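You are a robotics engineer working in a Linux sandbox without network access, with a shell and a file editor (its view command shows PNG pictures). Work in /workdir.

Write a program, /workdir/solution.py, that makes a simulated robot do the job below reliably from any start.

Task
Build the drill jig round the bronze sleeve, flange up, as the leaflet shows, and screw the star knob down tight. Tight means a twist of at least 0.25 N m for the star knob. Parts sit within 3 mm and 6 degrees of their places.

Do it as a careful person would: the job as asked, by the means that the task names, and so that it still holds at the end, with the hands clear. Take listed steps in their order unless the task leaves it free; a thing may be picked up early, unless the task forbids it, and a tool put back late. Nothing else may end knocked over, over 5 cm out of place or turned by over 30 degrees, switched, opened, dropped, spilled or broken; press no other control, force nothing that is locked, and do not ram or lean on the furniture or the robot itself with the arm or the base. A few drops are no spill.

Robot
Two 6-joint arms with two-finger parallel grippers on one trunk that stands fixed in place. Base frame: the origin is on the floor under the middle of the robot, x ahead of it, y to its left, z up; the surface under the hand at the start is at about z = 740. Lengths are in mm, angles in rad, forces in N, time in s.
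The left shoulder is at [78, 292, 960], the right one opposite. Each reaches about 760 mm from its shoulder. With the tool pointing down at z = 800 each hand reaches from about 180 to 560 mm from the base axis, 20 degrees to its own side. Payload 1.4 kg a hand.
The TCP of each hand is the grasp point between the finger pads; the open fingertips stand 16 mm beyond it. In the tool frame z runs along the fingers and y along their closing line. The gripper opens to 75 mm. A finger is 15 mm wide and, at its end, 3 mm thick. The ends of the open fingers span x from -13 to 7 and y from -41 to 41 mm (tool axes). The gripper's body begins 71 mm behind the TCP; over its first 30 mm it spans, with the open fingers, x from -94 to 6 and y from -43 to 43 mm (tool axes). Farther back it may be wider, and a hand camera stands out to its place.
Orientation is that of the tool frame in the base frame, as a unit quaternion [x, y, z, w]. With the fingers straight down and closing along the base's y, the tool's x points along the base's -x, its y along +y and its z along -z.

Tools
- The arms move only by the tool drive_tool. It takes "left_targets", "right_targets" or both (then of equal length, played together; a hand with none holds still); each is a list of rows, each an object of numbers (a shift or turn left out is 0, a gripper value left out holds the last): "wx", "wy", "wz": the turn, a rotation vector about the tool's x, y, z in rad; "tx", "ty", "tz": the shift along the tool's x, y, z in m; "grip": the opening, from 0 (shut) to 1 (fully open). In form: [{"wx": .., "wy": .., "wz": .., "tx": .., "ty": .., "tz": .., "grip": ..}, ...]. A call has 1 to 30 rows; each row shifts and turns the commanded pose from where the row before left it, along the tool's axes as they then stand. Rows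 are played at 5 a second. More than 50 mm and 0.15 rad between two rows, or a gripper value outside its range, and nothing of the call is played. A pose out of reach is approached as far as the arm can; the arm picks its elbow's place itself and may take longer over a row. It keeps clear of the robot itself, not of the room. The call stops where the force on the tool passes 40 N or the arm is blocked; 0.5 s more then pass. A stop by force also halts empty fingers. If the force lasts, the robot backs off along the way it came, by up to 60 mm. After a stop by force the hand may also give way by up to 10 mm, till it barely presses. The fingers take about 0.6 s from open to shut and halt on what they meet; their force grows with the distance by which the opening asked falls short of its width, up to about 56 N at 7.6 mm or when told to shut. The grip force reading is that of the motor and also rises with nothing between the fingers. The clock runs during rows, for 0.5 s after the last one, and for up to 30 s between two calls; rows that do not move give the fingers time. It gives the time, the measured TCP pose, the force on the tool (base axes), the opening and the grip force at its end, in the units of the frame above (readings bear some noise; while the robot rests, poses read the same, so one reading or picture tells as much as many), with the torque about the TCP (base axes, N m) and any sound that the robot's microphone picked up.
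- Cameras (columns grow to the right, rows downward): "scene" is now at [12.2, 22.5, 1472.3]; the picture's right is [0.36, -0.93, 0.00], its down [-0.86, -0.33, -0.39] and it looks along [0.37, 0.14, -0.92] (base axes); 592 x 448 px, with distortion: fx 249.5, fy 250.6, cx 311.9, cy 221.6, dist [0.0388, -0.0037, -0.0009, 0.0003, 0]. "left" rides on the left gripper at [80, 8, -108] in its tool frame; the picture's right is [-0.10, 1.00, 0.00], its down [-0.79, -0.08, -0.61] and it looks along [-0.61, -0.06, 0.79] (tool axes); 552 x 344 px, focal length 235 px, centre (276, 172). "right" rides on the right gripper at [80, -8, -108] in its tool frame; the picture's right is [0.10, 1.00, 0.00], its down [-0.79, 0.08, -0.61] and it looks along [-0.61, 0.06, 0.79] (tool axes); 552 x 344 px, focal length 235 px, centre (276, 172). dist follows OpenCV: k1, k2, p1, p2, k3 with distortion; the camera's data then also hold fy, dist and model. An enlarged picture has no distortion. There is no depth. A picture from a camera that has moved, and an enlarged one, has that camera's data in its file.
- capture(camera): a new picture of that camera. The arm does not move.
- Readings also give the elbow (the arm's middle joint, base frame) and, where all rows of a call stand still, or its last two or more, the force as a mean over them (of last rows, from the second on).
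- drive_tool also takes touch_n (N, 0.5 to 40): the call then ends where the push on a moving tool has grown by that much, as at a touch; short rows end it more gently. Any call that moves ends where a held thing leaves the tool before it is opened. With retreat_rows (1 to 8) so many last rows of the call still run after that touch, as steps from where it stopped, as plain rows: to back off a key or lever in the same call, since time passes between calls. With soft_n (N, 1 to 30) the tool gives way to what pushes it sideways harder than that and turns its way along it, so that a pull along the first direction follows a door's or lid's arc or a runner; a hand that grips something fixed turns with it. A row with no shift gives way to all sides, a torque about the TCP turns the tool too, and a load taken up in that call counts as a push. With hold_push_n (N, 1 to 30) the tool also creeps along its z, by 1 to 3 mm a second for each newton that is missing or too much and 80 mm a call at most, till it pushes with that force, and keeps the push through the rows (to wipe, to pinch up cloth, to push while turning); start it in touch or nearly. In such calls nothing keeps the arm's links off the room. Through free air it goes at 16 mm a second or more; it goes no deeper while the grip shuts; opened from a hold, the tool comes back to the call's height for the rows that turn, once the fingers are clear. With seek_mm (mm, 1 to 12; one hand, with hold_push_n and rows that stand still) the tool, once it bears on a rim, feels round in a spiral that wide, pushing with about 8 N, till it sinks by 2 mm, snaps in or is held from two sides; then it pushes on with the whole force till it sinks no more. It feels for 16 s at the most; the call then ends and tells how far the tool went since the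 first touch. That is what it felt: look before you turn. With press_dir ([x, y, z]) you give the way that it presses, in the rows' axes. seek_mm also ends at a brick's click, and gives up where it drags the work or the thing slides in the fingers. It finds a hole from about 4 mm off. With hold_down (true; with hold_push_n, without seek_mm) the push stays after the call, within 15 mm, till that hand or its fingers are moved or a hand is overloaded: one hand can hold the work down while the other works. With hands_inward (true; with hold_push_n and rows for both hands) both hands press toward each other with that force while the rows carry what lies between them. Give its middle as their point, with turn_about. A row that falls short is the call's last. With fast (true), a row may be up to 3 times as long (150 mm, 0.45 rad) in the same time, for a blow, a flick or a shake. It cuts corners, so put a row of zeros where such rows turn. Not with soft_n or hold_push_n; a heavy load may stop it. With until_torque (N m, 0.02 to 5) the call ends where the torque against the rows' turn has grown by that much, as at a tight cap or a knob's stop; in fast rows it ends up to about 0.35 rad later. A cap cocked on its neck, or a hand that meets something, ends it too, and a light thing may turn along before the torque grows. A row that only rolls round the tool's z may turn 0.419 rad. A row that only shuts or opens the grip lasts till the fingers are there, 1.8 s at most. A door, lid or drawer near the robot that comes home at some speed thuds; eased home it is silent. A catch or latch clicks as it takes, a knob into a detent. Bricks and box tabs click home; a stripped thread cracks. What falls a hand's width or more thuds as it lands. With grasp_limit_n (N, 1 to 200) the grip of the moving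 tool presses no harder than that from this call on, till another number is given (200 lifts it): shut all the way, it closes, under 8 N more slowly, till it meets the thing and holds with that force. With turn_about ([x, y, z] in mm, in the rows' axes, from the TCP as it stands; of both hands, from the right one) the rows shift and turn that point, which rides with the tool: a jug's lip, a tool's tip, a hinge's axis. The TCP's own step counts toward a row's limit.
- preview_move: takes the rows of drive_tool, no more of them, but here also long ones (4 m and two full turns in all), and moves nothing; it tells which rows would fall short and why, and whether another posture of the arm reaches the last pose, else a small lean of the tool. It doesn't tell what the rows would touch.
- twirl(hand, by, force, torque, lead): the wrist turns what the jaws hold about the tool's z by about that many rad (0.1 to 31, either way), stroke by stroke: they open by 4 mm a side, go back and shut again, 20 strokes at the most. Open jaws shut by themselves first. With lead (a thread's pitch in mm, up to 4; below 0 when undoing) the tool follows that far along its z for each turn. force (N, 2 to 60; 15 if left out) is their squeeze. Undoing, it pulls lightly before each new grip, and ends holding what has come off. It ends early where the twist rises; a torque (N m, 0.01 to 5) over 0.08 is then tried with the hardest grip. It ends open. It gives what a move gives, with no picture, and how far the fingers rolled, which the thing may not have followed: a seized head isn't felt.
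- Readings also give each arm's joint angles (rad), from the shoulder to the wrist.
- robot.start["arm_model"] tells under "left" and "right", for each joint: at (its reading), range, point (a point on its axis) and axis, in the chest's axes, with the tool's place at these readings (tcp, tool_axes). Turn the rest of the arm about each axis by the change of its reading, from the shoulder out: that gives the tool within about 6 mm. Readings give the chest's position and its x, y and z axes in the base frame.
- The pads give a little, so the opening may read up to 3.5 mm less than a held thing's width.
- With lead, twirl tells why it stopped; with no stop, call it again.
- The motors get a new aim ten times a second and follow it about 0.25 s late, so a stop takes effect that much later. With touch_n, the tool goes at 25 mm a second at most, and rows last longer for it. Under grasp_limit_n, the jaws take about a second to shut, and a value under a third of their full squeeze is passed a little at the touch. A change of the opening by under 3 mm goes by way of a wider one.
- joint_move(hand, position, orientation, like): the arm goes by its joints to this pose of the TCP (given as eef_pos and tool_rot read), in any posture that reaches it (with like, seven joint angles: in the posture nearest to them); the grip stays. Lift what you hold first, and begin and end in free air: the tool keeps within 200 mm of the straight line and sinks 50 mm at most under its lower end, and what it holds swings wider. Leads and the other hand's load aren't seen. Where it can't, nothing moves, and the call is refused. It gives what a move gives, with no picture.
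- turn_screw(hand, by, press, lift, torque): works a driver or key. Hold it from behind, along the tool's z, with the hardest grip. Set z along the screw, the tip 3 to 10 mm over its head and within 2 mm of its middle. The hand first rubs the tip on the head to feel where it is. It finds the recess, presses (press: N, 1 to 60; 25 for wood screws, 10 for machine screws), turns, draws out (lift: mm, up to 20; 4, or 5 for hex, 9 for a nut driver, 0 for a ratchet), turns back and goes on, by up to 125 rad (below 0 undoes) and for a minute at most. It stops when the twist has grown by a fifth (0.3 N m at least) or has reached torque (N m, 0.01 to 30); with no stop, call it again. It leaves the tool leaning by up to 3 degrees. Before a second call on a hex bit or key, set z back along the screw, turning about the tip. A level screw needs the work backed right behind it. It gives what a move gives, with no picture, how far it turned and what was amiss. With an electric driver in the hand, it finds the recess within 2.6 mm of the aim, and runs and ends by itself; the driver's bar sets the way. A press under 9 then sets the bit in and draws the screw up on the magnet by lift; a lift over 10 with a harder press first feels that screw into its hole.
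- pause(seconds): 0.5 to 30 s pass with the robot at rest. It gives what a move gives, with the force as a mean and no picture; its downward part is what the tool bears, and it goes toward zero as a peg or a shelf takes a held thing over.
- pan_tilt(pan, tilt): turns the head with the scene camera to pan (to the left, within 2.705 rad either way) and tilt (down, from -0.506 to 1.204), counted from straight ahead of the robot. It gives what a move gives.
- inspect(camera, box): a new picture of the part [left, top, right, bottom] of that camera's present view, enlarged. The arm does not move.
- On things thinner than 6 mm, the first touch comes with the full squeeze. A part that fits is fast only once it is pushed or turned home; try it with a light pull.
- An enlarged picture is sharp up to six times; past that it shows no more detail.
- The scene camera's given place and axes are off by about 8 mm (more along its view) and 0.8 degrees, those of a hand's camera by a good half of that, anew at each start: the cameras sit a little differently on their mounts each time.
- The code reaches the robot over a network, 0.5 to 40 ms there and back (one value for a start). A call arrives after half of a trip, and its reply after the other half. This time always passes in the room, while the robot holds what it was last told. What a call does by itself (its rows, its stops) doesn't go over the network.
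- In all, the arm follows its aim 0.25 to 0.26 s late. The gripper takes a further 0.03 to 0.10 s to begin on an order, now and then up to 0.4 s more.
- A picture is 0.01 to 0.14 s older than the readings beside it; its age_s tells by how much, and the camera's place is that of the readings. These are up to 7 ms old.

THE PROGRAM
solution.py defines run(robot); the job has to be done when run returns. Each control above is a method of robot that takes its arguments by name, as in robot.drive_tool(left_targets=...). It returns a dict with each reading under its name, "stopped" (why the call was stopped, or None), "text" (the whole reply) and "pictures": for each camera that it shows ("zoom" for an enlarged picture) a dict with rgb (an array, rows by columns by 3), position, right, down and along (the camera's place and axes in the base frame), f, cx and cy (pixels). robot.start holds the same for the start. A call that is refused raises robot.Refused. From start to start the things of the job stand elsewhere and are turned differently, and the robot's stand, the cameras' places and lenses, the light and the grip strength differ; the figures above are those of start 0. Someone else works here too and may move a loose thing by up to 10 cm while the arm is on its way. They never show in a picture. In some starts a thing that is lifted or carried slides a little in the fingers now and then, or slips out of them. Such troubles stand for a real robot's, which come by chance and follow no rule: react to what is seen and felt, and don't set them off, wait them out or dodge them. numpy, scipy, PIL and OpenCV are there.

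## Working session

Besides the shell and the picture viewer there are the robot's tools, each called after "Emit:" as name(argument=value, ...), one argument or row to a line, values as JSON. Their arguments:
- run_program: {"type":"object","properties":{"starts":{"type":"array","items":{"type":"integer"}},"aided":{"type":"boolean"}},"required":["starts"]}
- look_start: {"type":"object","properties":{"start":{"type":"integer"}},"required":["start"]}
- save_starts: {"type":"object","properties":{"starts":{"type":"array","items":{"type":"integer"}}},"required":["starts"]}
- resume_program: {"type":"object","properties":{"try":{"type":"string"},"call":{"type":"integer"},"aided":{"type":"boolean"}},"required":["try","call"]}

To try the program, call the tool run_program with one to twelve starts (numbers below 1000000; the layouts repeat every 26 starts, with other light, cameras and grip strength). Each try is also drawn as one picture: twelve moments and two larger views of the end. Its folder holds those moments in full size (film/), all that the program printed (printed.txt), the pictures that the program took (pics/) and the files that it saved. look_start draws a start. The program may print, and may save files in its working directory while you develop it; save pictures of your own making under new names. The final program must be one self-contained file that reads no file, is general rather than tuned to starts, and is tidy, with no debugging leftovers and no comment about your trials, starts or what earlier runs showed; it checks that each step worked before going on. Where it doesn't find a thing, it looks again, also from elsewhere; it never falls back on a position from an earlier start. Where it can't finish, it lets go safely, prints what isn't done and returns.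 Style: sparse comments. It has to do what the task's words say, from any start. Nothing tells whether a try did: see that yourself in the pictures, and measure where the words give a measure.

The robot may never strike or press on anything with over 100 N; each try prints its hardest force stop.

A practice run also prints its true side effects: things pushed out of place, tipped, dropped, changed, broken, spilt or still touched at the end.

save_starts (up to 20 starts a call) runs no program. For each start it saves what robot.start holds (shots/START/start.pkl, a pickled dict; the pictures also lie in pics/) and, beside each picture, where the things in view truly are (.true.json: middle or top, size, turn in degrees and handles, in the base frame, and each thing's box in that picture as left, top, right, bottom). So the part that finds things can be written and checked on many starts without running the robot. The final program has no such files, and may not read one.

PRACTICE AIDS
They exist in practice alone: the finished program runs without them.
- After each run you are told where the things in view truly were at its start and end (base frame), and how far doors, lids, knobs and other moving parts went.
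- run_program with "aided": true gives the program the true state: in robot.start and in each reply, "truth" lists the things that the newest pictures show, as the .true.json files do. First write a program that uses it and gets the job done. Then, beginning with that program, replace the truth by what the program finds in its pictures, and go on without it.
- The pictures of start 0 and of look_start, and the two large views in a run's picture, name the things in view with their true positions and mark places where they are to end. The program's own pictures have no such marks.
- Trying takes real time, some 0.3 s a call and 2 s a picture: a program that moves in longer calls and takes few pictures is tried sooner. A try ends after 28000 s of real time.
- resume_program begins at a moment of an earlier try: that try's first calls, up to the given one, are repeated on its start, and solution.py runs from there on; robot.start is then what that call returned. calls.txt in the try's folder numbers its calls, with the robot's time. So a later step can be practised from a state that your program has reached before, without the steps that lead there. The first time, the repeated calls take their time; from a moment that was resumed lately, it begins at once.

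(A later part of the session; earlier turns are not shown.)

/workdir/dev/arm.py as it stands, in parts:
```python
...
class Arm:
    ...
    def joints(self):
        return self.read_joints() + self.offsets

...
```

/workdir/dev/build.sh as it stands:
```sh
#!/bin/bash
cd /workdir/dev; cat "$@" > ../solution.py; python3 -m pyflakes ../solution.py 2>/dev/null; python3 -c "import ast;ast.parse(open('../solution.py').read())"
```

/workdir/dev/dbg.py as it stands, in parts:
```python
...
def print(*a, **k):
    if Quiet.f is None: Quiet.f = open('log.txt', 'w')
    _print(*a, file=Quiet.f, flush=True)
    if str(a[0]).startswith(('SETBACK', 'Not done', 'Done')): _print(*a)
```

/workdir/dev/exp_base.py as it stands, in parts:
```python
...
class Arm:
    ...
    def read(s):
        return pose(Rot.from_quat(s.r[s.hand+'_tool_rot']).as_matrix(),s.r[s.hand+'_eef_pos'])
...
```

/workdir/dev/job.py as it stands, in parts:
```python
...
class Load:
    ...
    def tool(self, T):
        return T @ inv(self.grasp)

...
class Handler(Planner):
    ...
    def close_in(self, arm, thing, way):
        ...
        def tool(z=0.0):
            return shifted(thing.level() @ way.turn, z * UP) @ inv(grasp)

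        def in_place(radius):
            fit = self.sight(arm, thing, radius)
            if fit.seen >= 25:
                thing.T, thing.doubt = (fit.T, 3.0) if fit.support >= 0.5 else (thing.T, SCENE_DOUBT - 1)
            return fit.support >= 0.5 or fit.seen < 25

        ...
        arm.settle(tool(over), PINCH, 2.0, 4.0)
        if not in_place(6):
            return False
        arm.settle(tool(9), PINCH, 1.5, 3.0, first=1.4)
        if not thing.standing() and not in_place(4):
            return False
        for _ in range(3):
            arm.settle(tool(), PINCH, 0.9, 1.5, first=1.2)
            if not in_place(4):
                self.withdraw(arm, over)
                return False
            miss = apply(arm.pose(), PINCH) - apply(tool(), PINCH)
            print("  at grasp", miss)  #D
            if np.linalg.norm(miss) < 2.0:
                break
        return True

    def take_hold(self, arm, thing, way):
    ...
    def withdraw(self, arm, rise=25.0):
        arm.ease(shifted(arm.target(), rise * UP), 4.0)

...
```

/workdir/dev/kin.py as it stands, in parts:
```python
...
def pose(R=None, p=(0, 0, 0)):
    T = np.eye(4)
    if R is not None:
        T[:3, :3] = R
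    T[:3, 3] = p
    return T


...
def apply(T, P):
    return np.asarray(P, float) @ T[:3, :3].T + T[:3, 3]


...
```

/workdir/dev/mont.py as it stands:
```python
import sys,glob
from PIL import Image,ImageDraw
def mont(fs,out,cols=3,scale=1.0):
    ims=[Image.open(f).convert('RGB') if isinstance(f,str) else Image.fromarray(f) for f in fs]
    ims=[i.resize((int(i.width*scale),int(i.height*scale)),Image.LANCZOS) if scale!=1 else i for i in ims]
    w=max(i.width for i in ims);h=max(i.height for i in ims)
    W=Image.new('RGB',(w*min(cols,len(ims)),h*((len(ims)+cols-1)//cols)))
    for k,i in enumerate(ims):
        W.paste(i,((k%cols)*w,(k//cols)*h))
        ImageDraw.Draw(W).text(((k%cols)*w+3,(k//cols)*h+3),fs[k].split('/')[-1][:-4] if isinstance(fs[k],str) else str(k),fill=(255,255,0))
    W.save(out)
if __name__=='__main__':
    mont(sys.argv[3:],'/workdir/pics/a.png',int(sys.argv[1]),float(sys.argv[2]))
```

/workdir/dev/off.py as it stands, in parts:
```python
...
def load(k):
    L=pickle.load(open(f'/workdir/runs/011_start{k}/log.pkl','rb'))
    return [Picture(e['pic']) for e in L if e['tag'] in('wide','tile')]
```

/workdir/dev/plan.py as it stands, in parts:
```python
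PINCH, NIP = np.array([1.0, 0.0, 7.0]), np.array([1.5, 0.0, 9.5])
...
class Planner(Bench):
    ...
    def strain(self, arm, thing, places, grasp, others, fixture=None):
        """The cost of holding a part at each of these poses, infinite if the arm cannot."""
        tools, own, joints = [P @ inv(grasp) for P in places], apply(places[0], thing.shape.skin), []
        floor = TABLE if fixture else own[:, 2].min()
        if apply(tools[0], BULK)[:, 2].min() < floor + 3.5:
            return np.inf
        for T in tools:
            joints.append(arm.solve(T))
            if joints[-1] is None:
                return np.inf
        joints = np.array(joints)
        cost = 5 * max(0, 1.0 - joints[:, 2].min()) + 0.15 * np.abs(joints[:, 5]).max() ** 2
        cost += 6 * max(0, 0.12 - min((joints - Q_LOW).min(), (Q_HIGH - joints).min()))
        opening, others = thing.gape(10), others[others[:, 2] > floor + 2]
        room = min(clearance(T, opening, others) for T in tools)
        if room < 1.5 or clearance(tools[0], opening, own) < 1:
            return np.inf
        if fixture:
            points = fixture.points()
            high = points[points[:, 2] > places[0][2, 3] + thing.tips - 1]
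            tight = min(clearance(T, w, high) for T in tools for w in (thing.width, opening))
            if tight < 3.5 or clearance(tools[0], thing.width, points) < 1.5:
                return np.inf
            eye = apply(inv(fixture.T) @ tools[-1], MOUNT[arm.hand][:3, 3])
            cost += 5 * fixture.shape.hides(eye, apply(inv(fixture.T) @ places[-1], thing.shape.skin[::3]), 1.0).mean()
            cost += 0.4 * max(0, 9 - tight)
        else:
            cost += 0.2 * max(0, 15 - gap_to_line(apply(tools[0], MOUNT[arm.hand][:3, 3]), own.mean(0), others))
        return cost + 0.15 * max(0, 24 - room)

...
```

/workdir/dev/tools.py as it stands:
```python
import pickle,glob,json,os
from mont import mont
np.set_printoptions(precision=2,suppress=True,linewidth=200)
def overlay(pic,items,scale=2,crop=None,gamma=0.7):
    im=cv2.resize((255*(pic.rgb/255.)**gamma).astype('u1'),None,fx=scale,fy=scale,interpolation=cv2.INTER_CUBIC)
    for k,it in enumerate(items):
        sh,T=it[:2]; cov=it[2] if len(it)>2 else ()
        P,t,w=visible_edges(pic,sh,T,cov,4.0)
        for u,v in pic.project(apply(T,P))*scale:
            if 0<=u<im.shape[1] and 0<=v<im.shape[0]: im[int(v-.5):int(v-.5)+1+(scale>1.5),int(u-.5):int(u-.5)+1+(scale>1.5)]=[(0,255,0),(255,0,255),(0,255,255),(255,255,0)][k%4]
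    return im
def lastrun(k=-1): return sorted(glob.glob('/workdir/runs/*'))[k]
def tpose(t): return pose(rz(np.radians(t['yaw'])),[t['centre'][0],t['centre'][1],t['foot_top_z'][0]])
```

View /workdir/runs/030_start37/film.png

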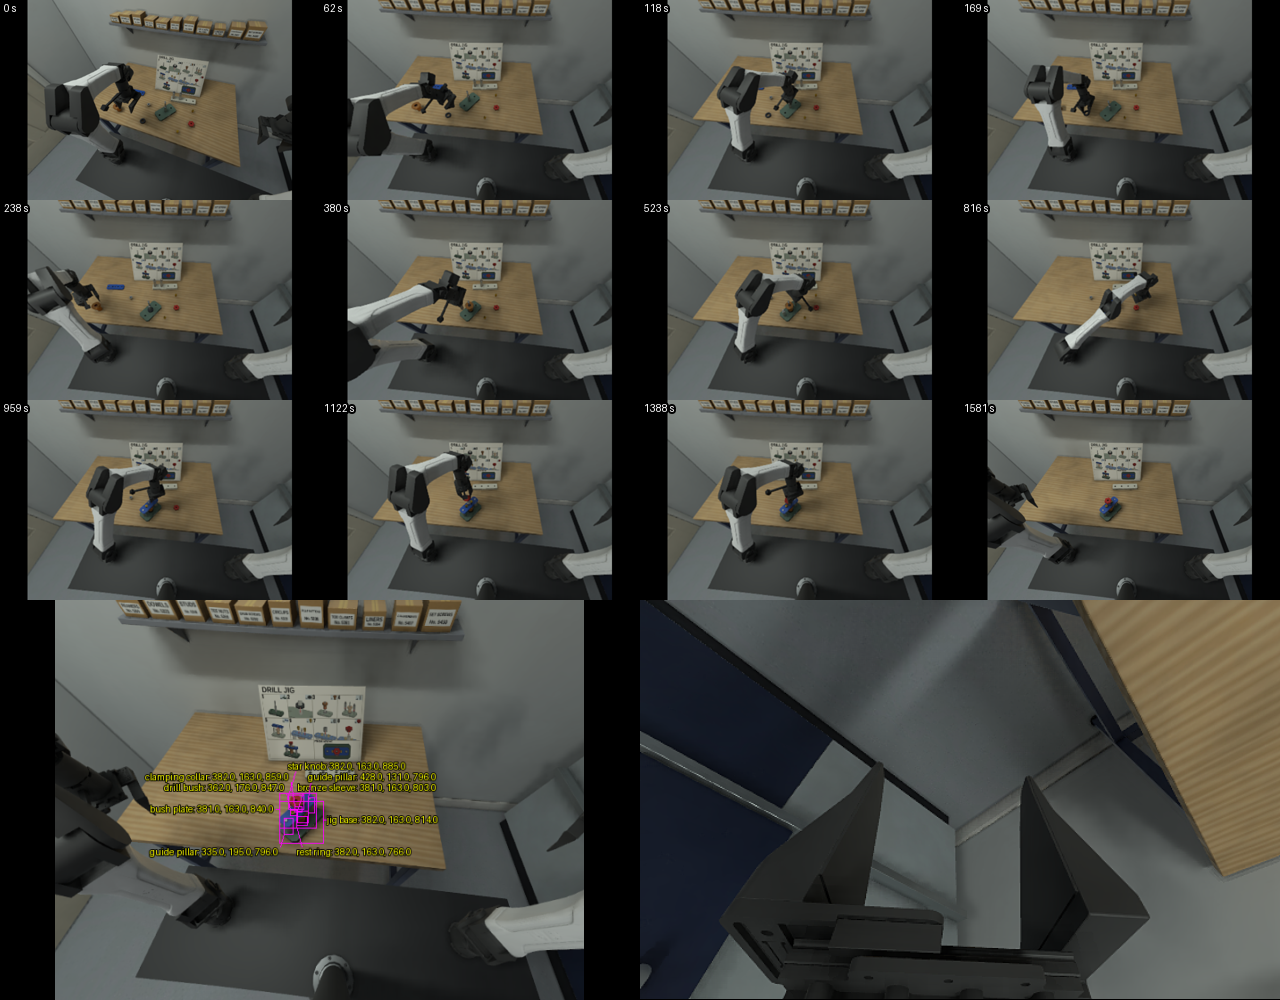

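```bash
cd /workdir/runs; sed -n 105,135p 030_start37/log.txt | cut -c1-200; sed -n 290,305p 030_start37/log.txt | cut -c1-200; awk '$2>590 && $2<615' 030_start37/calls.txt | head -30; head -3 030_start37/calls.txt
```

```text
  seen 0.78 151 [ 0.29 -0.09 -0.4 ]
  locate plate 0.82 344 [572.4  514.3  745.73] [3.6  7.27 6.08] 
plate left cost 4.0 [-13. 180.] False t 564.9
  locate plate 0.79 398 [568.42 513.95 746.25] [-3.98 -0.35  0.52] 
STOP 605.1 stopped in row 2 (left hand): the force on the tool passed its limit at 40 N (the readings are from after the stop); the commanded pose is now the measured one []
  locate plate 0.81 414 [563.55 513.3  746.21] [-4.87 -0.65 -0.04] 
  at grasp [ 4.69  1.22 -3.23]
  locate plate 0.79 415 [562.62 512.14 745.69] [-0.93 -1.17 -0.52] 
  at grasp [3.05 1.76 4.37]
  locate plate 0.80 430 [561.97 512.57 745.56] [-0.65  0.43 -0.13] 
  at grasp [-1.57  0.07 -3.1 ]
  width 49.4 50.4
  load 0.76 359 [ 0.37  0.02 -8.26] [-0.22  0.93  0.39] 49.4
  load 0.71 387 [-0.   -0.04  0.23] [-0.03  0.19 -0.15] 49.4
  jig 0.74 759 [-2.48  2.87  2.3 ] [ 0.51 -0.01]
  part at [  2.54 -71.53 168.27] [ 0.19 -0.5   0.23]
  jig 0.83 290 [ 1.4   0.7  -0.16] [0.33 0.03]
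  part at [ -0.59 -31.19 155.39] [-0.11  0.19 -0.41]
  jig 0.80 109 [-0.39 -0.71  0.24] [0.28 0.1 ]
  part at [ -0.07   1.01 151.67] [-0.08 -0.   -0.14]
  jig 0.81 104 [ 0.22 -0.09  0.68] [0.21 0.07]
  part at [ -0.08   0.46 150.79] [0.01 0.05 0.31]
  pushed [ 1.79 -0.13 -8.09] [0.4, -0.8, -1.3] [0.25 0.  ]
  load 0.78 349 [ 0.03 -0.02 -0.42] [-0.22 -0.25  0.11] 49.4
  jig 0.85 123 [0.12 0.18 0.39] [0.43 0.14]
  part at [  0.18  -0.61 112.02] [ 0.05 -0.68 -0.03]
  pushed [  1.09  -0.24 -11.6 ] [-0.2, 0.3, -1.9] [0.26 0.  ]
  seat push 2 [ 1.4  -0.21 -1.79]
  jig 0.82 140 [ 0.08 -0.79 -0.64] [0.45 0.13]
  seen 0.80 363 [ 0.37  0.16 -0.95]
  locate bush 0.81 185 [323.24  55.14 739.81] [ -7.49 -10.26   0.01] 
  seen 0.76 88 [ 0.39 -1.    1.26]
  turn False 0.27 -2.674 [  1.21  -0.34 132.52] [0.23, -0.21, 0.11] 40.5
  turn False 0.24 -3.534 [  1.33   1.13 132.62] [-0.27, 0.01, 0.08] 40.5
  turn False 0.16 -4.382 [ -0.43   1.86 132.2 ] [0.04, 0.93, 0.06] 39.8
  turn False 0.07 -4.968 [ -1.35   1.4  131.5 ] [0.31, 0.75, 0.07] 39.8
  jig 0.72 848 [0.03 0.21 0.01] [-0.16  0.18]
  seen 0.79 87 [ 0.42 -1.03  0.44]
STOP 1555.9 stopped in row 9 (left hand): the torque grew by the amount asked; the commanded pose is now the measured one []
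  turn True -0.00 -2.248 [  0.76  -1.42 133.65] [-0.09, 0.16, -0.01] 40.1
  turn True 0.37 -2.285 [  0.21  -1.24 133.1 ] [-0.27, -0.16, 0.26] 40.1
  turn True 0.48 -2.337 [  0.33  -1.23 133.11] [-0.51, -0.15, 0.32] 40.1
  turn True 0.50 -2.394 [  0.57  -1.15 133.06] [-0.34, -0.07, 0.3] 40.1
  turn True 0.54 -2.444 [  0.58  -1.09 133.16] [-0.09, 0.07, 0.34] 40.1
  turn True 0.66 -2.486 [  0.49  -0.92 133.09] [-0.29, 0.01, 0.44] 40.1
  turn True 0.70 -2.534 [  0.7   -0.82 133.07] [-0.24, 0.15, 0.45] 40.1
  turn True 0.73 -2.580 [  0.69  -0.77 133.06] [-0.2, 0.11, 0.48] 40.1
264 591.1 s drive_tool
265 593.0 s drive_tool
266 595.4 s drive_tool
267 597.1 s drive_tool
268 598.9 s drive_tool
269 600.6 s drive_tool
270 602.4 s drive_tool
271 604.1 s drive_tool
272 605.1 s drive_tool
273 605.1 s inspect
274 607.8 s drive_tool
275 609.6 s drive_tool
276 611.3 s drive_tool
277 613.1 s drive_tool
278 614.9 s drive_tool
1 3.0 s drive_tool
2 6.0 s drive_tool
3 7.2 s pan_tilt
```

```bash
cd /workdir/runs; python3 - <<'E'
import pickle,glob,numpy as np
S=np.vstack([np.array(pickle.load(open(f,'rb'))[1]) for f in glob.glob('02[6-9]_*/stat.pkl')+glob.glob('03*/stat.pkl') if 'start29' not in f and len(pickle.load(open(f,'rb'))[1])])
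for lo,hi in ((0,.4),(.4,.5),(.5,.6),(.6,.7),(.7,.8),(.8,1),(1,1.3),(1.3,2),(2,3.1)):
    s=S[(S[:,-1]>=lo)&(S[:,-1]<hi)]
    if len(s): print(lo,hi,len(s),'iters %.1f'%s[:,0].mean(),'fail %.2f'%(s[:,0]==6).mean(),'miss xy %.1f z %.1f'%(np.percentile(np.hypot(s[:,2],s[:,3]),90),np.percentile(abs(s[:,4]),90)), 'max z %.1f'%abs(s[:,4]).max())
E
grep -h "cost" 02[6-9]_*/log.txt 03*/log.txt | awk '{print $1, int($4)}' | sort | uniq -c | awk '{printf "%s:%s=%s ", $2,$3,$1}'; sed -n 305,312p 030_start37/log.txt; ls
```

```text
0 0.4 2 iters 3.0 fail 0.50 miss xy 13.2 z 16.8 max z 18.7
0.4 0.5 4 iters 1.0 fail 0.00 miss xy 2.0 z 3.1 max z 3.2
0.5 0.6 17 iters 2.5 fail 0.18 miss xy 2.4 z 4.4 max z 6.0
0.6 0.7 26 iters 1.3 fail 0.08 miss xy 1.6 z 3.1 max z 4.0
0.7 0.8 38 iters 1.5 fail 0.08 miss xy 1.9 z 2.8 max z 3.8
0.8 1 220 iters 1.7 fail 0.11 miss xy 1.6 z 3.1 max z 4.6
1 1.3 441 iters 1.5 fail 0.06 miss xy 1.6 z 3.1 max z 5.5
1.3 2 1367 iters 1.0 fail 0.03 miss xy 1.5 z 2.1 max z 15.6
2 3.1 214 iters 1.1 fail 0.05 miss xy 1.8 z 2.7 max z 3.9
bush:0=15 bush:1=9 bush:2=8 bush:3=7 bush:4=5 bush:5=1 bush:6=5 bush:7=1 bush:8=12 bush:9=92 collar:0=1 collar:1=11 collar:2=4 collar:3=5 collar:4=3 knob:0=16 knob:3=8 knob:4=11 knob:5=1 knob:6=7 pillar:0=16 pillar:1=36 pillar:2=18 pillar:3=4 pillar:4=3 pillar:5=3 plate:0=20 plate:1=2 plate:2=3 plate:3=2 plate:4=1 plate:5=2 ring:1=18 ring:2=1 ring:3=1 ring:4=1 ring:5=2 ring:6=1 sleeve:0=26 sleeve:1=1 sleeve:2=1 sleeve:3=3 sleeve:4=5 sleeve:5=2 sleeve:6=1   turn True 0.73 -2.580 [  0.69  -0.77 133.06] [-0.2, 0.11, 0.48] 40.1
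  turn True 0.84 -2.618 [  0.77  -0.78 133.05] [-0.17, 0.06, 0.59] 40.1
  jig 0.76 519 [-0.43 -0.03 -0.38] [-0.07  0.06]
  seen 0.85 106 [ 0.78 -0.26  0.42]
001_start0
003_start0
004_start0
005_start0
006_start0
007_start0
008_start0
008_start1
008_start3
009_start0
009_start3
010_start0
010_start3
011_start1
011_start10
011_start11
011_start12
011_start2
011_start3
011_start4
011_start5
011_start6
011_start7
011_start8
011_start9
012_start0
012_start3
013_start0
013_start3
014_start0
015_start0
016_start0
017_start3
017_start5
018_start0
019_start0
020_start0
021_start0
022_start0
023_start0
024_start2
025_start2
025_start3
026_start1
026_start11
026_start4
026_start5
026_start6
026_start7
026_start8
026_start9
027_start27
027_start28
027_start29
027_start30
027_start31
027_start32
027_start33
027_start34
027_start35
027_start36
027_start37
027_start38
030_start29
030_start37
```

```bash
cd /workdir/dev && python3 - <<'E'
def sub(path, pairs):
    s=open(path).read()
    for a,b in pairs:
        assert s.count(a)==1,(path,s.count(a),a)
        s=s.replace(a,b)
    open(path,'w').write(s)
sub('plan.py',[("""        cost = 5 * max(0, 1.0 - joints[:, 2].min()) + 0.15 * np.abs(joints[:, 5]).max() ** 2
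""","""        elbow = joints[:, 2].min()
        cost = 5 * max(0, 1.0 - elbow) + 20 * max(0, 0.62 - elbow) + 0.15 * np.abs(joints[:, 5]).max() ** 2
""")])
sub('job.py',[("""            if not in_place(4):
                self.withdraw(arm, over)
                return False
            miss = apply(arm.pose(), PINCH) - apply(tool(), PINCH)
            print("  at grasp", miss)  #D
            if np.linalg.norm(miss) < 2.0:
                break
        return True
""","""            miss = np.linalg.norm(apply(arm.pose(), PINCH) - apply(tool(), PINCH)) if in_place(4) else np.inf
            print("  at grasp", apply(arm.pose(), PINCH) - apply(tool(), PINCH))  #D
            if not 2.0 < miss < np.inf:
                break
        if miss > 4.0:
            self.withdraw(arm, over)
        return miss <= 4.0
""")])
E
grep -n "miss = np.linalg.norm(apply" job.py; python3 - <<'E'
s=open('/workdir/dev/job.py').read()
a="""            miss = np.linalg.norm(apply(arm.pose(), PINCH) - apply(tool(), PINCH)) if in_place(4) else np.inf
"""
b="""            seen = in_place(4)
            miss = np.linalg.norm(apply(arm.pose(), PINCH) - apply(tool(), PINCH))
"""
s=s.replace(a,b).replace("""            if not 2.0 < miss < np.inf:
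                break
        if miss > 4.0:
            self.withdraw(arm, over)
        return miss <= 4.0
""","""            if not seen or miss < 2.0:
                break
        if seen and miss < 4.0:
            return True
        self.withdraw(arm, over)
        return False
""")
open('/workdir/dev/job.py','w').write(s)
E
./build.sh $(cat files.txt)
```

```text
101:            miss = np.linalg.norm(apply(arm.pose(), PINCH) - apply(tool(), PINCH)) if in_place(4) else np.inf
```

Emit:
run_program(
  starts=[13,14,15,16,17,18,19,20],
)

```text
start 13: the program ran to its end; ended at 1646 s after 719 calls; force stops 0; side effects: none; picture: runs/031_start13/film.png
truly, at the start (base frame, mm): jig base middle [434.0, 209.0, 814.0], turned 10.0 degrees; rest ring middle [464.0, 444.0, 746.0], turned -159.0 degrees; bronze sleeve middle [359.0, 490.0, 771.0], turned -170.0 degrees; guide pillar middle [608.0, 125.0, 796.0], turned -100.0 degrees; drill bush middle [549.0, -180.0, 752.0], turned 108.0 degrees; guide pillar middle [598.0, 69.0, 796.0], turned -100.0 degrees; drill bush middle [394.0, -12.0, 752.0], turned -37.0 degrees; bush plate middle [591.0, 375.0, 746.0], turned -60.0 degrees; clamping collar middle [372.0, 84.0, 753.0], turned 45.0 degrees; star knob middle [437.0, -140.0, 753.0], turned -146.0 degrees; pillar holder middle [593.0, 42.0, 750.0], turned -100.0 degrees
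truly, at the end (base frame, mm): jig base middle [434.0, 209.0, 814.0], turned 10.0 degrees; rest ring middle [434.0, 208.0, 766.0], turned 135.0 degrees; bronze sleeve middle [434.0, 209.0, 803.0], turned 139.0 degrees; drill bush middle [411.0, 205.0, 847.0], turned -33.0 degrees; guide pillar middle [379.0, 199.0, 796.0], turned -80.0 degrees; drill bush middle [456.0, 213.0, 847.0], turned -31.0 degrees; bush plate middle [434.0, 209.0, 840.0], turned 10.0 degrees; clamping collar middle [434.0, 209.0, 859.0], turned 84.0 degrees; star knob middle [434.0, 209.0, 885.0], turned -63.0 degrees

start 14: the program ran to its end; ended at 1790 s after 770 calls; force stops 0; side effects: none; picture: runs/031_start14/film.png
truly, at the start (base frame, mm): jig base middle [247.0, 108.0, 814.0], turned -10.0 degrees; rest ring middle [381.0, 297.0, 746.0], turned 134.0 degrees; bronze sleeve middle [251.0, 296.0, 771.0], turned -35.0 degrees; guide pillar middle [458.0, 49.0, 796.0], turned -82.0 degrees; drill bush middle [603.0, -47.0, 752.0], turned -135.0 degrees; guide pillar middle [466.0, -6.0, 796.0], turned -82.0 degrees; drill bush middle [225.0, -13.0, 752.0], turned -3.0 degrees; bush plate middle [478.0, 184.0, 746.0], turned 10.0 degrees; clamping collar middle [563.0, -147.0, 753.0], turned 89.0 degrees; star knob middle [329.0, -1.0, 753.0], turned -67.0 degrees; pillar holder middle [470.0, -34.0, 750.0], turned -82.0 degrees
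truly, at the end (base frame, mm): jig base middle [284.0, 120.0, 814.0], turned -9.0 degrees; rest ring middle [284.0, 120.0, 766.0], turned 110.0 degrees; bronze sleeve middle [283.0, 120.0, 803.0], turned -73.0 degrees; guide pillar middle [339.0, 111.0, 796.0], turned 21.0 degrees; guide pillar middle [228.0, 129.0, 796.0], turned 172.0 degrees; drill bush middle [261.0, 124.0, 847.0], turned -85.0 degrees; bush plate middle [284.0, 120.0, 840.0], turned -10.0 degrees; clamping collar middle [283.0, 120.0, 859.0], turned 155.0 degrees; star knob middle [284.0, 120.0, 885.0], turned -83.0 degrees
SETBACK the hand met something on its way 1099.4

start 15: the program ran to its end; ended at 1780 s after 791 calls; force stops 0; side effects: none; picture: runs/031_start15/film.png
truly, at the start (base frame, mm): jig base middle [379.0, 119.0, 814.0], turned 58.0 degrees; rest ring middle [456.0, -58.0, 746.0], turned 109.0 degrees; bronze sleeve middle [564.0, 67.0, 771.0], turned -68.0 degrees; guide pillar middle [585.0, -39.0, 796.0], turned -110.0 degrees; drill bush middle [666.0, -184.0, 752.0], turned 8.0 degrees; guide pillar middle [566.0, -92.0, 796.0], turned -110.0 degrees; drill bush middle [423.0, -167.0, 752.0], turned 94.0 degrees; bush plate middle [513.0, 253.0, 746.0], turned -79.0 degrees; clamping collar middle [345.0, -89.0, 753.0], turned -7.0 degrees; star knob middle [309.0, -316.0, 753.0], turned 161.0 degrees; pillar holder middle [557.0, -118.0, 750.0], turned -110.0 degrees
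truly, at the end (base frame, mm): jig base middle [379.0, 119.0, 814.0], turned 58.0 degrees; rest ring middle [379.0, 119.0, 766.0], turned -88.0 degrees; bronze sleeve middle [379.0, 119.0, 803.0], turned -86.0 degrees; guide pillar middle [408.0, 167.0, 796.0], turned -167.0 degrees; drill bush middle [367.0, 100.0, 847.0], turned 82.0 degrees; guide pillar middle [349.0, 71.0, 796.0], turned -75.0 degrees; drill bush middle [390.0, 138.0, 847.0], turned 33.0 degrees; bush plate middle [378.0, 119.0, 840.0], turned 58.0 degrees; clamping collar middle [379.0, 119.0, 859.0], turned 110.0 degrees; star knob middle [379.0, 119.0, 885.0], turned 167.0 degrees
SETBACK the plate slipped out 639.3

start 16: the program ran to its end; ended at 637 s after 328 calls; force stops 0; side effects: none; picture: runs/031_start16/film.png
truly, at the start (base frame, mm): jig base middle [486.0, 239.0, 814.0], turned -169.0 degrees; rest ring middle [379.0, 401.0, 746.0], turned 58.0 degrees; bronze sleeve middle [630.0, 453.0, 771.0], turned -54.0 degrees; guide pillar middle [468.0, -33.0, 796.0], turned -67.0 degrees; drill bush middle [482.0, 115.0, 752.0], turned 135.0 degrees; guide pillar middle [490.0, -84.0, 796.0], turned -67.0 degrees; drill bush middle [359.0, 18.0, 752.0], turned 63.0 degrees; bush plate middle [623.0, 221.0, 746.0], turned 95.0 degrees; clamping collar middle [485.0, 56.0, 753.0], turned -82.0 degrees; star knob middle [677.0, -74.0, 753.0], turned -83.0 degrees; pillar holder middle [500.0, -110.0, 750.0], turned -67.0 degrees
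truly, at the end (base frame, mm): jig base middle [422.0, 224.0, 814.0], turned -169.0 degrees; rest ring middle [422.0, 223.0, 766.0], turned -20.0 degrees; bronze sleeve middle [422.0, 224.0, 803.0], turned -88.0 degrees; guide pillar middle [476.0, 235.0, 796.0], turned -34.0 degrees; drill bush middle [482.0, 115.0, 752.0], turned 135.0 degrees; guide pillar middle [367.0, 213.0, 796.0], turned -49.0 degrees; drill bush middle [359.0, 18.0, 752.0], turned 63.0 degrees; bush plate middle [623.0, 221.0, 746.0], turned 95.0 degrees; clamping collar middle [485.0, 56.0, 753.0], turned -82.0 degrees; star knob middle [677.0, -74.0, 753.0], turned -83.0 degrees
SETBACK there is no way to move the plate 552.7
SETBACK there is no way to move the plate 556.8
SETBACK there is no way to move the plate 556.8
SETBACK there is no way to move the plate 556.8
SETBACK there is no way to move the plate 556.8
SETBACK there is no way to move the plate 556.8
SETBACK there is no way to move the plate 556.8
SETBACK there is no way to move the plate 556.8
Not done (there is no way to move the plate): plate, bush, bush, collar, knob

start 17: the program ran to its end; ended at 840 s after 408 calls; force stops 0; side effects: none; picture: runs/031_start17/film.png
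truly, at the start (base frame, mm): jig base middle [319.0, 440.0, 814.0], turned -17.0 degrees; rest ring middle [464.0, 564.0, 746.0], turned 45.0 degrees; bronze sleeve middle [420.0, 136.0, 771.0], turned -81.0 degrees; guide pillar middle [477.0, 46.0, 796.0], turned -81.0 degrees; drill bush middle [319.0, -84.0, 752.0], turned 93.0 degrees; guide pillar middle [486.0, -9.0, 796.0], turned -81.0 degrees; drill bush middle [582.0, 154.0, 752.0], turned -7.0 degrees; bush plate middle [511.0, 357.0, 746.0], turned 77.0 degrees; clamping collar middle [719.0, -30.0, 753.0], turned 73.0 degrees; star knob middle [365.0, -13.0, 753.0], turned 6.0 degrees; pillar holder middle [490.0, -37.0, 750.0], turned -81.0 degrees
truly, at the end (base frame, mm): jig base middle [319.0, 440.0, 814.0], turned -17.0 degrees; rest ring middle [319.0, 439.0, 766.0], turned 134.0 degrees; bronze sleeve middle [319.0, 440.0, 803.0], turned -23.0 degrees; guide pillar middle [266.0, 456.0, 796.0], turned 58.0 degrees; drill bush middle [297.0, 446.0, 847.0], turned -29.0 degrees; guide pillar middle [373.0, 423.0, 796.0], turned 73.0 degrees; drill bush middle [341.0, 433.0, 847.0], turned 128.0 degrees; bush plate middle [319.0, 440.0, 840.0], turned -17.0 degrees; clamping collar middle [719.0, -30.0, 753.0], turned 73.0 degrees; star knob middle [365.0, -13.0, 753.0], turned 6.0 degrees
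SETBACK there is no way to move the collar 739.3
SETBACK there is no way to move the collar 743.1
SETBACK there is no way to move the collar 743.1
SETBACK there is no way to move the collar 743.1
SETBACK there is no way to move the collar 743.1
SETBACK there is no way to move the collar 743.1
SETBACK there is no way to move the collar 743.1
SETBACK there is no way to move the collar 743.1
Not done (there is no way to move the collar): collar, knob

start 18: the program ran to its end; ended at 1656 s after 1075 calls; force stops 0; side effects: none; picture: runs/031_start18/film.png
truly, at the start (base frame, mm): jig base middle [319.0, 104.0, 814.0], turned -7.0 degrees; rest ring middle [547.0, 213.0, 746.0], turned 31.0 degrees; bronze sleeve middle [313.0, 239.0, 771.0], turned -105.0 degrees; guide pillar middle [490.0, -97.0, 796.0], turned -98.0 degrees; drill bush middle [627.0, -22.0, 752.0], turned -158.0 degrees; guide pillar middle [482.0, -152.0, 796.0], turned -98.0 degrees; drill bush middle [451.0, 81.0, 752.0], turned -58.0 degrees; bush plate middle [533.0, 336.0, 746.0], turned 44.0 degrees; clamping collar middle [337.0, -28.0, 753.0], turned 69.0 degrees; star knob middle [285.0, -122.0, 753.0], turned 7.0 degrees; pillar holder middle [478.0, -180.0, 750.0], turned -98.0 degrees
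truly, at the end (base frame, mm): jig base middle [319.0, 104.0, 814.0], turned -7.0 degrees; rest ring middle [320.0, 104.0, 766.0], turned 116.0 degrees; bronze sleeve middle [319.0, 104.0, 803.0], turned -131.0 degrees; guide pillar middle [263.0, 110.0, 796.0], turned -170.0 degrees; drill bush middle [627.0, -22.0, 752.0], turned -158.0 degrees; guide pillar middle [374.0, 97.0, 796.0], turned -95.0 degrees; drill bush middle [296.0, 107.0, 847.0], turned -153.0 degrees; bush plate middle [319.0, 104.0, 840.0], turned -7.0 degrees; clamping collar middle [337.0, -28.0, 753.0], turned 69.0 degrees; star knob middle [285.0, -122.0, 753.0], turned 7.0 degrees
SETBACK the sleeve is not where it was 199.0
SETBACK the plate slipped out 659.5
SETBACK the plate slipped out 713.5
SETBACK the bush is not where it was 929.4
SETBACK the bush is nowhere to be seen 1049.3
SETBACK the bush is nowhere to be seen 1151.9
SETBACK the bush is nowhere to be seen 1253.6
SETBACK the bush is nowhere to be seen 1353.1
SETBACK the bush is nowhere to be seen 1452.0
SETBACK the bush is nowhere to be seen 1553.2
SETBACK the bush is nowhere to be seen 1649.5
Not done (the bush is nowhere to be seen): bush, collar, knob

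start 19: the program ran to its end; ended at 685 s after 326 calls; force stops 0; side effects: none; picture: runs/031_start19/film.png
truly, at the start (base frame, mm): jig base middle [371.0, 191.0, 814.0], turned 56.0 degrees; rest ring middle [641.0, 59.0, 746.0], turned -164.0 degrees; bronze sleeve middle [355.0, 372.0, 771.0], turned -40.0 degrees; guide pillar middle [524.0, -13.0, 796.0], turned -66.0 degrees; drill bush middle [495.0, -224.0, 752.0], turned 121.0 degrees; guide pillar middle [547.0, -64.0, 796.0], turned -66.0 degrees; drill bush middle [472.0, -315.0, 752.0], turned 93.0 degrees; bush plate middle [531.0, 373.0, 746.0], turned -77.0 degrees; clamping collar middle [419.0, 69.0, 753.0], turned -77.0 degrees; star knob middle [443.0, -92.0, 753.0], turned -109.0 degrees; pillar holder middle [558.0, -90.0, 750.0], turned -66.0 degrees
truly, at the end (base frame, mm): jig base middle [371.0, 191.0, 814.0], turned 56.0 degrees; rest ring middle [371.0, 191.0, 766.0], turned -169.0 degrees; bronze sleeve middle [371.0, 191.0, 803.0], turned -74.0 degrees; guide pillar middle [402.0, 237.0, 796.0], turned -139.0 degrees; drill bush middle [495.0, -224.0, 752.0], turned 121.0 degrees; guide pillar middle [340.0, 144.0, 796.0], turned -34.0 degrees; drill bush middle [472.0, -315.0, 752.0], turned 93.0 degrees; bush plate middle [592.0, 437.0, 746.0], turned -77.0 degrees; clamping collar middle [419.0, 69.0, 753.0], turned -77.0 degrees; star knob middle [443.0, -92.0, 753.0], turned -109.0 degrees
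SETBACK the plate is not where it was 608.8
SETBACK there is no way to move the plate 615.2
SETBACK there is no way to move the plate 615.2
SETBACK there is no way to move the plate 615.2
SETBACK there is no way to move the plate 615.2
SETBACK there is no way to move the plate 615.2
SETBACK there is no way to move the plate 615.2
SETBACK there is no way to move the plate 615.2
Not done (there is no way to move the plate): plate, bush, bush, collar, knob

start 20: the program ran to its end; ended at 1644 s after 734 calls; force stops 0; side effects: none; picture: runs/031_start20/film.png
truly, at the start (base frame, mm): jig base middle [550.0, 346.0, 814.0], turned 80.0 degrees; rest ring middle [291.0, 406.0, 746.0], turned -96.0 degrees; bronze sleeve middle [482.0, 534.0, 771.0], turned 73.0 degrees; guide pillar middle [481.0, -11.0, 796.0], turned -97.0 degrees; drill bush middle [586.0, 8.0, 752.0], turned -36.0 degrees; guide pillar middle [474.0, -66.0, 796.0], turned -97.0 degrees; drill bush middle [403.0, -41.0, 752.0], turned -12.0 degrees; bush plate middle [369.0, 286.0, 746.0], turned -28.0 degrees; clamping collar middle [439.0, 105.0, 753.0], turned -169.0 degrees; star knob middle [545.0, 79.0, 753.0], turned 112.0 degrees; pillar holder middle [470.0, -94.0, 750.0], turned -97.0 degrees
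truly, at the end (base frame, mm): jig base middle [417.0, 247.0, 814.0], turned 80.0 degrees; rest ring middle [418.0, 246.0, 766.0], turned 180.0 degrees; bronze sleeve middle [417.0, 247.0, 803.0], turned 33.0 degrees; guide pillar middle [427.0, 302.0, 796.0], turned -115.0 degrees; drill bush middle [413.0, 224.0, 847.0], turned -92.0 degrees; guide pillar middle [408.0, 191.0, 796.0], turned 4.0 degrees; drill bush middle [420.0, 269.0, 847.0], turned 172.0 degrees; bush plate middle [417.0, 246.0, 840.0], turned 80.0 degrees; clamping collar middle [417.0, 246.0, 859.0], turned -119.0 degrees; star knob middle [417.0, 247.0, 885.0], turned -114.0 degrees
```

```bash
cd /workdir/dev; cat off.py; ls lay*.pkl; ls /workdir/runs/031_start18; cat plan3.py
```

```text
import json,sys,time
src=''.join(open(f).read() for f in open('files.txt').read().split()); exec(src)
print=_print
class R: start={h+k:v for h,y in (('left',450),('right',-450)) for k,v in (('_tool_rot',[0,1,0,0]),('_eef_pos',[210,y,1000]),('_gripper_width',75))}
def layout(k):
    T=json.load(open(f'/workdir/shots/{k}/pics/000_scene.true.json'))['things']
    if k:
        L=pickle.load(open(f'/workdir/runs/011_start{k}/log.pkl','rb'))
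        T=max((e['truth'] for e in L if e.get('truth')),key=len) if isinstance(L,list) else T
    return [Thing(KIND[t['name']], pose(rz(np.radians(t['yaw'])), [*t['centre'][:2], t['foot_top_z'][0]])) for t in T if t['name'] in KIND]
exec(open('tools.py').read())
def load(k):
    L=pickle.load(open(f'/workdir/runs/011_start{k}/log.pkl','rb'))
    return [Picture(e['pic']) for e in L if e['tag'] in('wide','tile')]
lay1.pkl
lay10.pkl
lay11.pkl
lay12.pkl
lay2.pkl
lay3.pkl
lay4.pkl
lay5.pkl
lay6.pkl
lay7.pkl
lay8.pkl
lay9.pkl
calls.txt
film
film.png
kept.pkl
log.txt
pics
printed.txt
solution.py
stat.pkl
stock1.jpg
stock10.jpg
stock100.jpg
stock101.jpg
stock102.jpg
stock103.jpg
stock11.jpg
stock12.jpg
stock13.jpg
stock14.jpg
stock15.jpg
stock16.jpg
stock17.jpg
stock18.jpg
stock19.jpg
stock2.jpg
stock20.jpg
stock21.jpg
stock22.jpg
stock23.jpg
stock24.jpg
stock25.jpg
stock26.jpg
stock27.jpg
stock28.jpg
stock29.jpg
stock3.jpg
stock30.jpg
stock31.jpg
stock32.jpg
stock33.jpg
stock34.jpg
stock35.jpg
stock36.jpg
stock37.jpg
stock38.jpg
stock39.jpg
stock4.jpg
stock40.jpg
stock41.jpg
stock42.jpg
stock43.jpg
stock44.jpg
stock45.jpg
stock46.jpg
stock47.jpg
stock48.jpg
stock49.jpg
stock5.jpg
stock50.jpg
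stock51.jpg
stock52.jpg
stock53.jpg
stock54.jpg
stock55.jpg
stock56.jpg
stock57.jpg
stock58.jpg
stock59.jpg
stock6.jpg
stock60.jpg
stock61.jpg
stock62.jpg
stock63.jpg
stock64.jpg
stock65.jpg
stock66.jpg
stock67.jpg
stock68.jpg
stock69.jpg
stock7.jpg
stock70.jpg
stock71.jpg
stock72.jpg
stock73.jpg
stock74.jpg
stock75.jpg
stock76.jpg
stock77.jpg
stock78.jpg
stock79.jpg
stock8.jpg
stock80.jpg
stock81.jpg
stock82.jpg
stock83.jpg
stock84.jpg
stock85.jpg
stock86.jpg
stock87.jpg
stock88.jpg
stock89.jpg
stock9.jpg
stock90.jpg
stock91.jpg
stock92.jpg
stock93.jpg
stock94.jpg
stock95.jpg
stock96.jpg
stock97.jpg
stock98.jpg
stock99.jpg
exec(open('off.py').read())
def make(k):
    j=Planner(R); j.table,th=pickle.load(open(f'lay{k}.pkl','rb')); j.things=[Thing(*a) for a in th]; j.jig=j.of_kind('base')[0]
    for a in j.arms: a.sightings=[1]
    if not j.jig_in_reach():
        s=j.best_slide()
        for t in s[2]:
            m=j.best_clearing(t,j.arms,swept(j.jig,s[0])); t.T=m.spot
        j.jig.T=shifted(j.jig.T,s[0])
    return j
rng=np.random.default_rng(int(sys.argv[1])); kinds=sys.argv[2].split(',')
for k in map(int,sys.argv[3:]):
    j=make(k)
    for step in STEPS:
        t=j.of_kind(step.kind)[0]
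        for tilt in LOOKS[step.kind].tilts if step.kind in kinds and step.x>=0 else ():
            if tilt==1.36 or step.kind=='ring': continue
            T0=t.T
            while 1:
                xy=T0[:2,3]+rng.uniform(0,.5)*(j.jig.T[:2,3]-T0[:2,3])+rng.normal(size=2)*35
                t.T=resting(t.shape,xy,rng.uniform(0,6.28),tilt,spin=np.pi/6)
                if t.shape.distance(apply(inv(t.T),j.obstacles(t)))>1 and all(o.shape.distance(apply(inv(o.T),t.points()))>1 for o in j.things if o is not t): break
            out=['%d %s %.2f at %s az %d gap %.0f:'%(k,t.kind,tilt,xy.round(),np.degrees(np.arctan2(t.T[1,2],t.T[0,2])),t.shape.distance(apply(inv(t.T),j.obstacles(t))))]
            for n in range(6):
                t0=time.time(); m=j.best_move(step,t,j.arms)
                if not m: out.append('IMPOSSIBLE (%.0fs)'%(time.time()-t0)); break
                out.append('%s%d c%.1f%s (%.0fs)'%(m.arm.hand[0],round(np.degrees(m.lean)),m.cost,'' if m.spot is None else ' ->%s t%.2f'%(m.spot[:2,3].round(),np.arccos(min(m.spot[2,2],1))),time.time()-t0))
                if m.spot is None: break
                tl=min((0,)+LOOKS[t.kind].tilts,key=lambda a:abs(a-np.arccos(min(m.spot[2,2],1))))
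                t.T=settled(t.shape,m.spot,tl)
            else: out.append('LOOP')
            print(' '.join(out),flush=True); t.T=T0
        j.things.remove(t); j.done+=1; j.jig.shape=built(j.done)
```

View /workdir/runs/031_start18/stock1.jpg

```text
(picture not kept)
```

```bash
cd /workdir/runs; grep -n "STOCK\|SETBACK\|cost\|locate bush\|cal \|other state" 031_start18/log.txt | cut -c1-260 | head -60; cat ../dev/kv.py; cat ../dev/tools.py
```

```text
1:STOCK [('leaflet', 683, 141), ('base', 317, 120), ('holder', 474, -166), ('plate', 535, 351), ('sleeve', 313, 256), ('knob', 281, -107), ('ring', 548, 229), ('pillar', 489, -83), ('pillar', 479, -139), ('collar', 334, -12), ('bush', 449, 96), ('bush', 625, -
3:cal left 0.82 worst 0.1 [ 0.04  0.48  0.62  2.34 -0.56  0.03] [308.06 103.69 740.26] [ 0.11 -0.23]
4:cal left 0.85 worst 0.9 [ 0.04  0.01  1.    2.65 -0.21  0.67] [303.71 104.36 740.  ] [0.03 0.19]
5:cal left 0.86 worst 1.3 [ 0.09  0.37  0.59  2.9  -0.3   1.02] [302.76 105.43 740.3 ] [ 0.03 -0.2 ]
6:cal left 0.86 worst 1.4 [-0.    0.32  0.76  2.71 -0.27  0.96] [303.15 103.59 741.1 ] [ 0.37 -0.3 ]
7:cal left 0.84 worst 1.4 [-0.06  0.24  0.81  2.71 -0.29  0.94] [303.13 105.44 740.48] [ 0.36 -0.03]
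8:cal left 0.81 worst 2.3 [-0.1   0.26  0.84  2.65 -0.26  0.81] [305.02 103.92 740.89] [ 0.23 -0.3 ]
11:ring left cost 1.7 [-13. 165.] False t 85.6
31:sleeve left cost 0.0 [ 10. 150.] False t 184.8
33:  other state 0.17 / 0.08 363 [-0.23 -0.94  0.25]
35:SETBACK the sleeve is not where it was 199.0
36:STOCK [('leaflet', 668, 131), ('base', 317, 120), ('holder', 474, -166), ('plate', 535, 351), ('sleeve', 401, 242), ('knob', 281, -107), ('pillar', 488, -83), ('pillar', 480, -139), ('collar', 334, -12), ('bush', 450, 96), ('bush', 625, -9)] missing []
38:sleeve left cost 0.2 [ 20. 150.] False t 237.9
60:pillar left cost 2.5 [36. 90.] False t 349.2
81:cal right 0.77 worst 0.0 [ 0.13  0.42  0.38  0.21 -0.57  0.04] [316.37 109.51 740.82] [-0.23  0.16]
82:cal right 0.74 worst 1.3 [ 0.14 -0.38  1.23  0.34 -1.26  0.08] [310.46 107.11 740.28] [-0.15 -0.12]
83:cal right 0.73 worst 1.6 [ 0.05 -0.04  0.71  0.87 -1.25 -0.56] [309.13 106.3  741.09] [-0.25 -0.01]
84:cal right 0.72 worst 1.8 [ 0.03  0.58 -0.03  1.17 -1.25 -0.71] [310.64 108.51 741.93] [-0.03 -0.15]
85:cal right 0.74 worst 2.6 [ 0.07  0.68 -0.02  1.06 -1.14 -0.68] [309.8  108.67 742.3 ] [0.36 0.17]
86:cal right 0.73 worst 2.7 [ 0.11  0.59  0.08  1.03 -1.02 -0.43] [312.71 106.66 740.79] [-0.09 -0.2 ]
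89:pillar right cost 1.3 [-13. 135.] False t 511.2
92:pillar right cost 1.8 [  20. -150.] False t 526.5
111:plate left cost 0.1 [ 10. 180.] False t 637.1
117:SETBACK the plate slipped out 659.5
118:STOCK [('leaflet', 649, 126), ('base', 317, 120), ('holder', 474, -166), ('plate', 528, 353), ('knob', 281, -107), ('collar', 334, -12), ('bush', 450, 96), ('bush', 625, -9)] missing []
120:plate left cost 0.2 [  0. 180.] False t 682.1
127:SETBACK the plate slipped out 713.5
128:STOCK [('leaflet', 630, 121), ('base', 317, 120), ('holder', 474, -166), ('plate', 483, 215), ('knob', 281, -107), ('collar', 334, -12), ('bush', 450, 96), ('bush', 625, -9)] missing []
130:plate left cost 0.2 [ 20. 180.] False t 734.8
152:  locate bush 0.76 168 [442.87  89.38 736.92] [ 7.96 -1.47 -2.9 ] 
153:bush left cost 2.2 [ 0. 30.] False t 845.1
154:  locate bush 0.83 402 [441.16  90.5  740.39] [-1.7   1.12  3.47] 
155:  locate bush 0.86 405 [440.32  90.29 740.5 ] [-0.84 -0.21  0.11] 
169:  other state 0.36 / 0.34 74 [0. 0. 1.]
170:  locate bush 0.34 96 [616.02 -15.28 741.72] [-2.73  0.52  1.9 ] 
171:SETBACK the bush is not where it was 929.4
172:STOCK [('leaflet', 623, 114), ('base', 317, 120), ('holder', 474, -166), ('knob', 281, -107), ('collar', 334, -12)] missing ['bush']
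173:STOCK [('leaflet', 623, 114), ('base', 317, 120), ('holder', 474, -166), ('knob', 281, -107), ('collar', 334, -12)] missing ['bush']
174:STOCK [('leaflet', 623, 114), ('base', 317, 120), ('holder', 474, -166), ('knob', 281, -107), ('collar', 334, -12)] missing ['bush']
175:STOCK [('leaflet', 623, 114), ('base', 317, 120), ('holder', 474, -166), ('knob', 281, -107), ('collar', 334, -12)] missing ['bush']
176:STOCK [('leaflet', 623, 114), ('base', 317, 120), ('holder', 474, -166), ('knob', 281, -107), ('collar', 334, -12)] missing ['bush']
177:STOCK [('leaflet', 623, 114), ('base', 317, 120), ('holder', 474, -166), ('knob', 281, -107), ('collar', 334, -12)] missing ['bush']
178:STOCK [('leaflet', 623, 114), ('base', 317, 120), ('holder', 474, -166), ('knob', 281, -107), ('collar', 334, -12)] missing ['bush']
179:STOCK [('leaflet', 623, 114), ('base', 317, 120), ('holder', 474, -166), ('knob', 281, -107), ('collar', 334, -12)] missing ['bush']
180:STOCK [('leaflet', 623, 114), ('base', 317, 120), ('holder', 474, -166), ('knob', 281, -107), ('collar', 334, -12)] missing ['bush']
181:STOCK [('leaflet', 623, 114), ('base', 317, 120), ('holder', 474, -166), ('knob', 281, -107), ('collar', 334, -12)] missing ['bush']
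182:STOCK [('leaflet', 623, 114), ('base', 317, 120), ('holder', 474, -166), ('knob', 281, -107), ('collar', 334, -12)] missing ['bush']
183:STOCK [('leaflet', 623, 114), ('base', 317, 120), ('holder', 474, -166), ('knob', 281, -107), ('collar', 334, -12)] missing ['bush']
184:STOCK [('leaflet', 623, 114), ('base', 317, 120), ('holder', 474, -166), ('knob', 281, -107), ('collar', 334, -12)] missing ['bush']
185:STOCK [('leaflet', 623, 114), ('base', 317, 120), ('holder', 474, -166), ('knob', 281, -107), ('collar', 334, -12)] missing ['bush']
186:SETBACK the bush is nowhere to be seen 1049.3
187:STOCK [('leaflet', 623, 114), ('base', 317, 120), ('holder', 474, -166), ('knob', 281, -107), ('collar', 334, -12)] missing ['bush']
188:STOCK [('leaflet', 623, 114), ('base', 317, 120), ('holder', 474, -166), ('knob', 281, -107), ('collar', 334, -12)] missing ['bush']
189:STOCK [('leaflet', 623, 114), ('base', 317, 120), ('holder', 474, -166), ('knob', 281, -107), ('collar', 334, -12)] missing ['bush']
190:STOCK [('leaflet', 623, 114), ('base', 317, 120), ('holder', 474, -166), ('knob', 281, -107), ('collar', 334, -12)] missing ['bush']
191:STOCK [('leaflet', 623, 114), ('base', 317, 120), ('holder', 474, -166), ('knob', 281, -107), ('collar', 334, -12)] missing ['bush']
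192:STOCK [('leaflet', 623, 114), ('base', 317, 120), ('holder', 474, -166), ('knob', 281, -107), ('collar', 334, -12)] missing ['bush']
193:STOCK [('leaflet', 623, 114), ('base', 317, 120), ('holder', 474, -166), ('knob', 281, -107), ('collar', 334, -12)] missing ['bush']
194:STOCK [('leaflet', 623, 114), ('base', 317, 120), ('holder', 474, -166), ('knob', 281, -107), ('collar', 334, -12)] missing ['bush']
195:STOCK [('leaflet', 623, 114), ('base', 317, 120), ('holder', 474, -166), ('knob', 281, -107), ('collar', 334, -12)] missing ['bush']
"""kv.py RUN pattern|indices... : montage of kept pictures with fitted edges"""
import sys,pickle,glob,cv2,numpy as np,re
from mont import mont
from PIL import Image,ImageDraw
run=sorted(glob.glob('/workdir/runs/'+sys.argv[1]+'*'))[-1] if not sys.argv[1].endswith('$') else '/workdir/runs/'+sys.argv[1][:-1]
K=pickle.load(open(run+'/kept.pkl','rb'))
if len(sys.argv)==2: print(' '.join('%d:%s'%(i,k['tag'].replace(' ','_')) for i,k in enumerate(K))); sys.exit()
cols,scale=int(sys.argv[2]),float(sys.argv[3]); ims=[]
for a in sys.argv[4:]:
    raw=a.endswith('r'); a=a.rstrip('r'); k=K[int(a)]; im=cv2.imdecode(k['jpg'],1)
    im=(255*np.clip(im/max(np.percentile(im,99),1),0,1)**.7).astype('u1'); im=cv2.resize(im,None,fx=scale,fy=scale,interpolation=cv2.INTER_AREA if scale<1 else cv2.INTER_CUBIC)
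    if k['uv'] is not None and not raw:
        for u,v in k['uv']*scale:
            if 0<=u<im.shape[1] and 0<=v<im.shape[0]: im[int(v),int(u)]=(0,255,0)
    cv2.putText(im,a+' '+k['tag'],(16,14),0,.45,(255,255,0),1); ims.append(im)
mont(ims,'/workdir/pics/a.png',cols)
import pickle,glob,json,os
from mont import mont
np.set_printoptions(precision=2,suppress=True,linewidth=200)
def overlay(pic,items,scale=2,crop=None,gamma=0.7):
    im=cv2.resize((255*(pic.rgb/255.)**gamma).astype('u1'),None,fx=scale,fy=scale,interpolation=cv2.INTER_CUBIC)
    for k,it in enumerate(items):
        sh,T=it[:2]; cov=it[2] if len(it)>2 else ()
        P,t,w=visible_edges(pic,sh,T,cov,4.0)
        for u,v in pic.project(apply(T,P))*scale:
            if 0<=u<im.shape[1] and 0<=v<im.shape[0]: im[int(v-.5):int(v-.5)+1+(scale>1.5),int(u-.5):int(u-.5)+1+(scale>1.5)]=[(0,255,0),(255,0,255),(0,255,255),(255,255,0)][k%4]
    return im
def lastrun(k=-1): return sorted(glob.glob('/workdir/runs/*'))[k]
def tpose(t): return pose(rz(np.radians(t['yaw'])),[t['centre'][0],t['centre'][1],t['foot_top_z'][0]])
```

```bash
cd /workdir/dev; python3 kv.py 031_start18 | tr ' ' '\n' | tail -4; python3 kv.py 031_start18 2 1.4 -1 -1r; grep -n "STOP\|SETBACK\|cost\|tight\|TRACE" ../runs/031_start14/log.txt | cut -c1-260
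```

```text
89:jig
90:jig
91:seat
92:locate_bush
29:ring left cost 1.3 [-13. 165.] False t 198.7
51:sleeve left cost 0.2 [  0. 150.] False t 304.1
74:pillar left cost 2.1 [28. 90.] False t 406.4
95:pillar left cost 0.7 [  0. 150.] False t 545.2
112:plate left cost 0.1 [ 10. 180.] False t 635.0
137:bush left cost 1.6 [ 0. 30.] False t 752.7
156:bush right cost 6.4 [36. 30.] (array([ 395., -100.]), array([0., 0., 1.])) t 867.4
170:bush left cost 1.1 [-13. 180.] False t 959.1
189:collar right cost 2.7 [  20. -150.] False t 1060.4
195:STOP 1099.4 stopped in row 27 (right hand): the arm was blocked; the commanded pose is now the measured one []
196:SETBACK the hand met something on its way 1099.4
205:collar left cost 1.4 [ 10. 180.] False t 1161.2
210:collar left cost 1.5 [ 20. 180.] False t 1184.5
228:knob left cost 0.3 [   0. -165.] False t 1272.7
315:STOP 1766.5 stopped in row 10 (left hand): the torque grew by the amount asked; the commanded pose is now the measured one []
318:STOP 1770.8 stopped in row 6 (left hand): the torque grew by the amount asked; the commanded pose is now the measured one []
```

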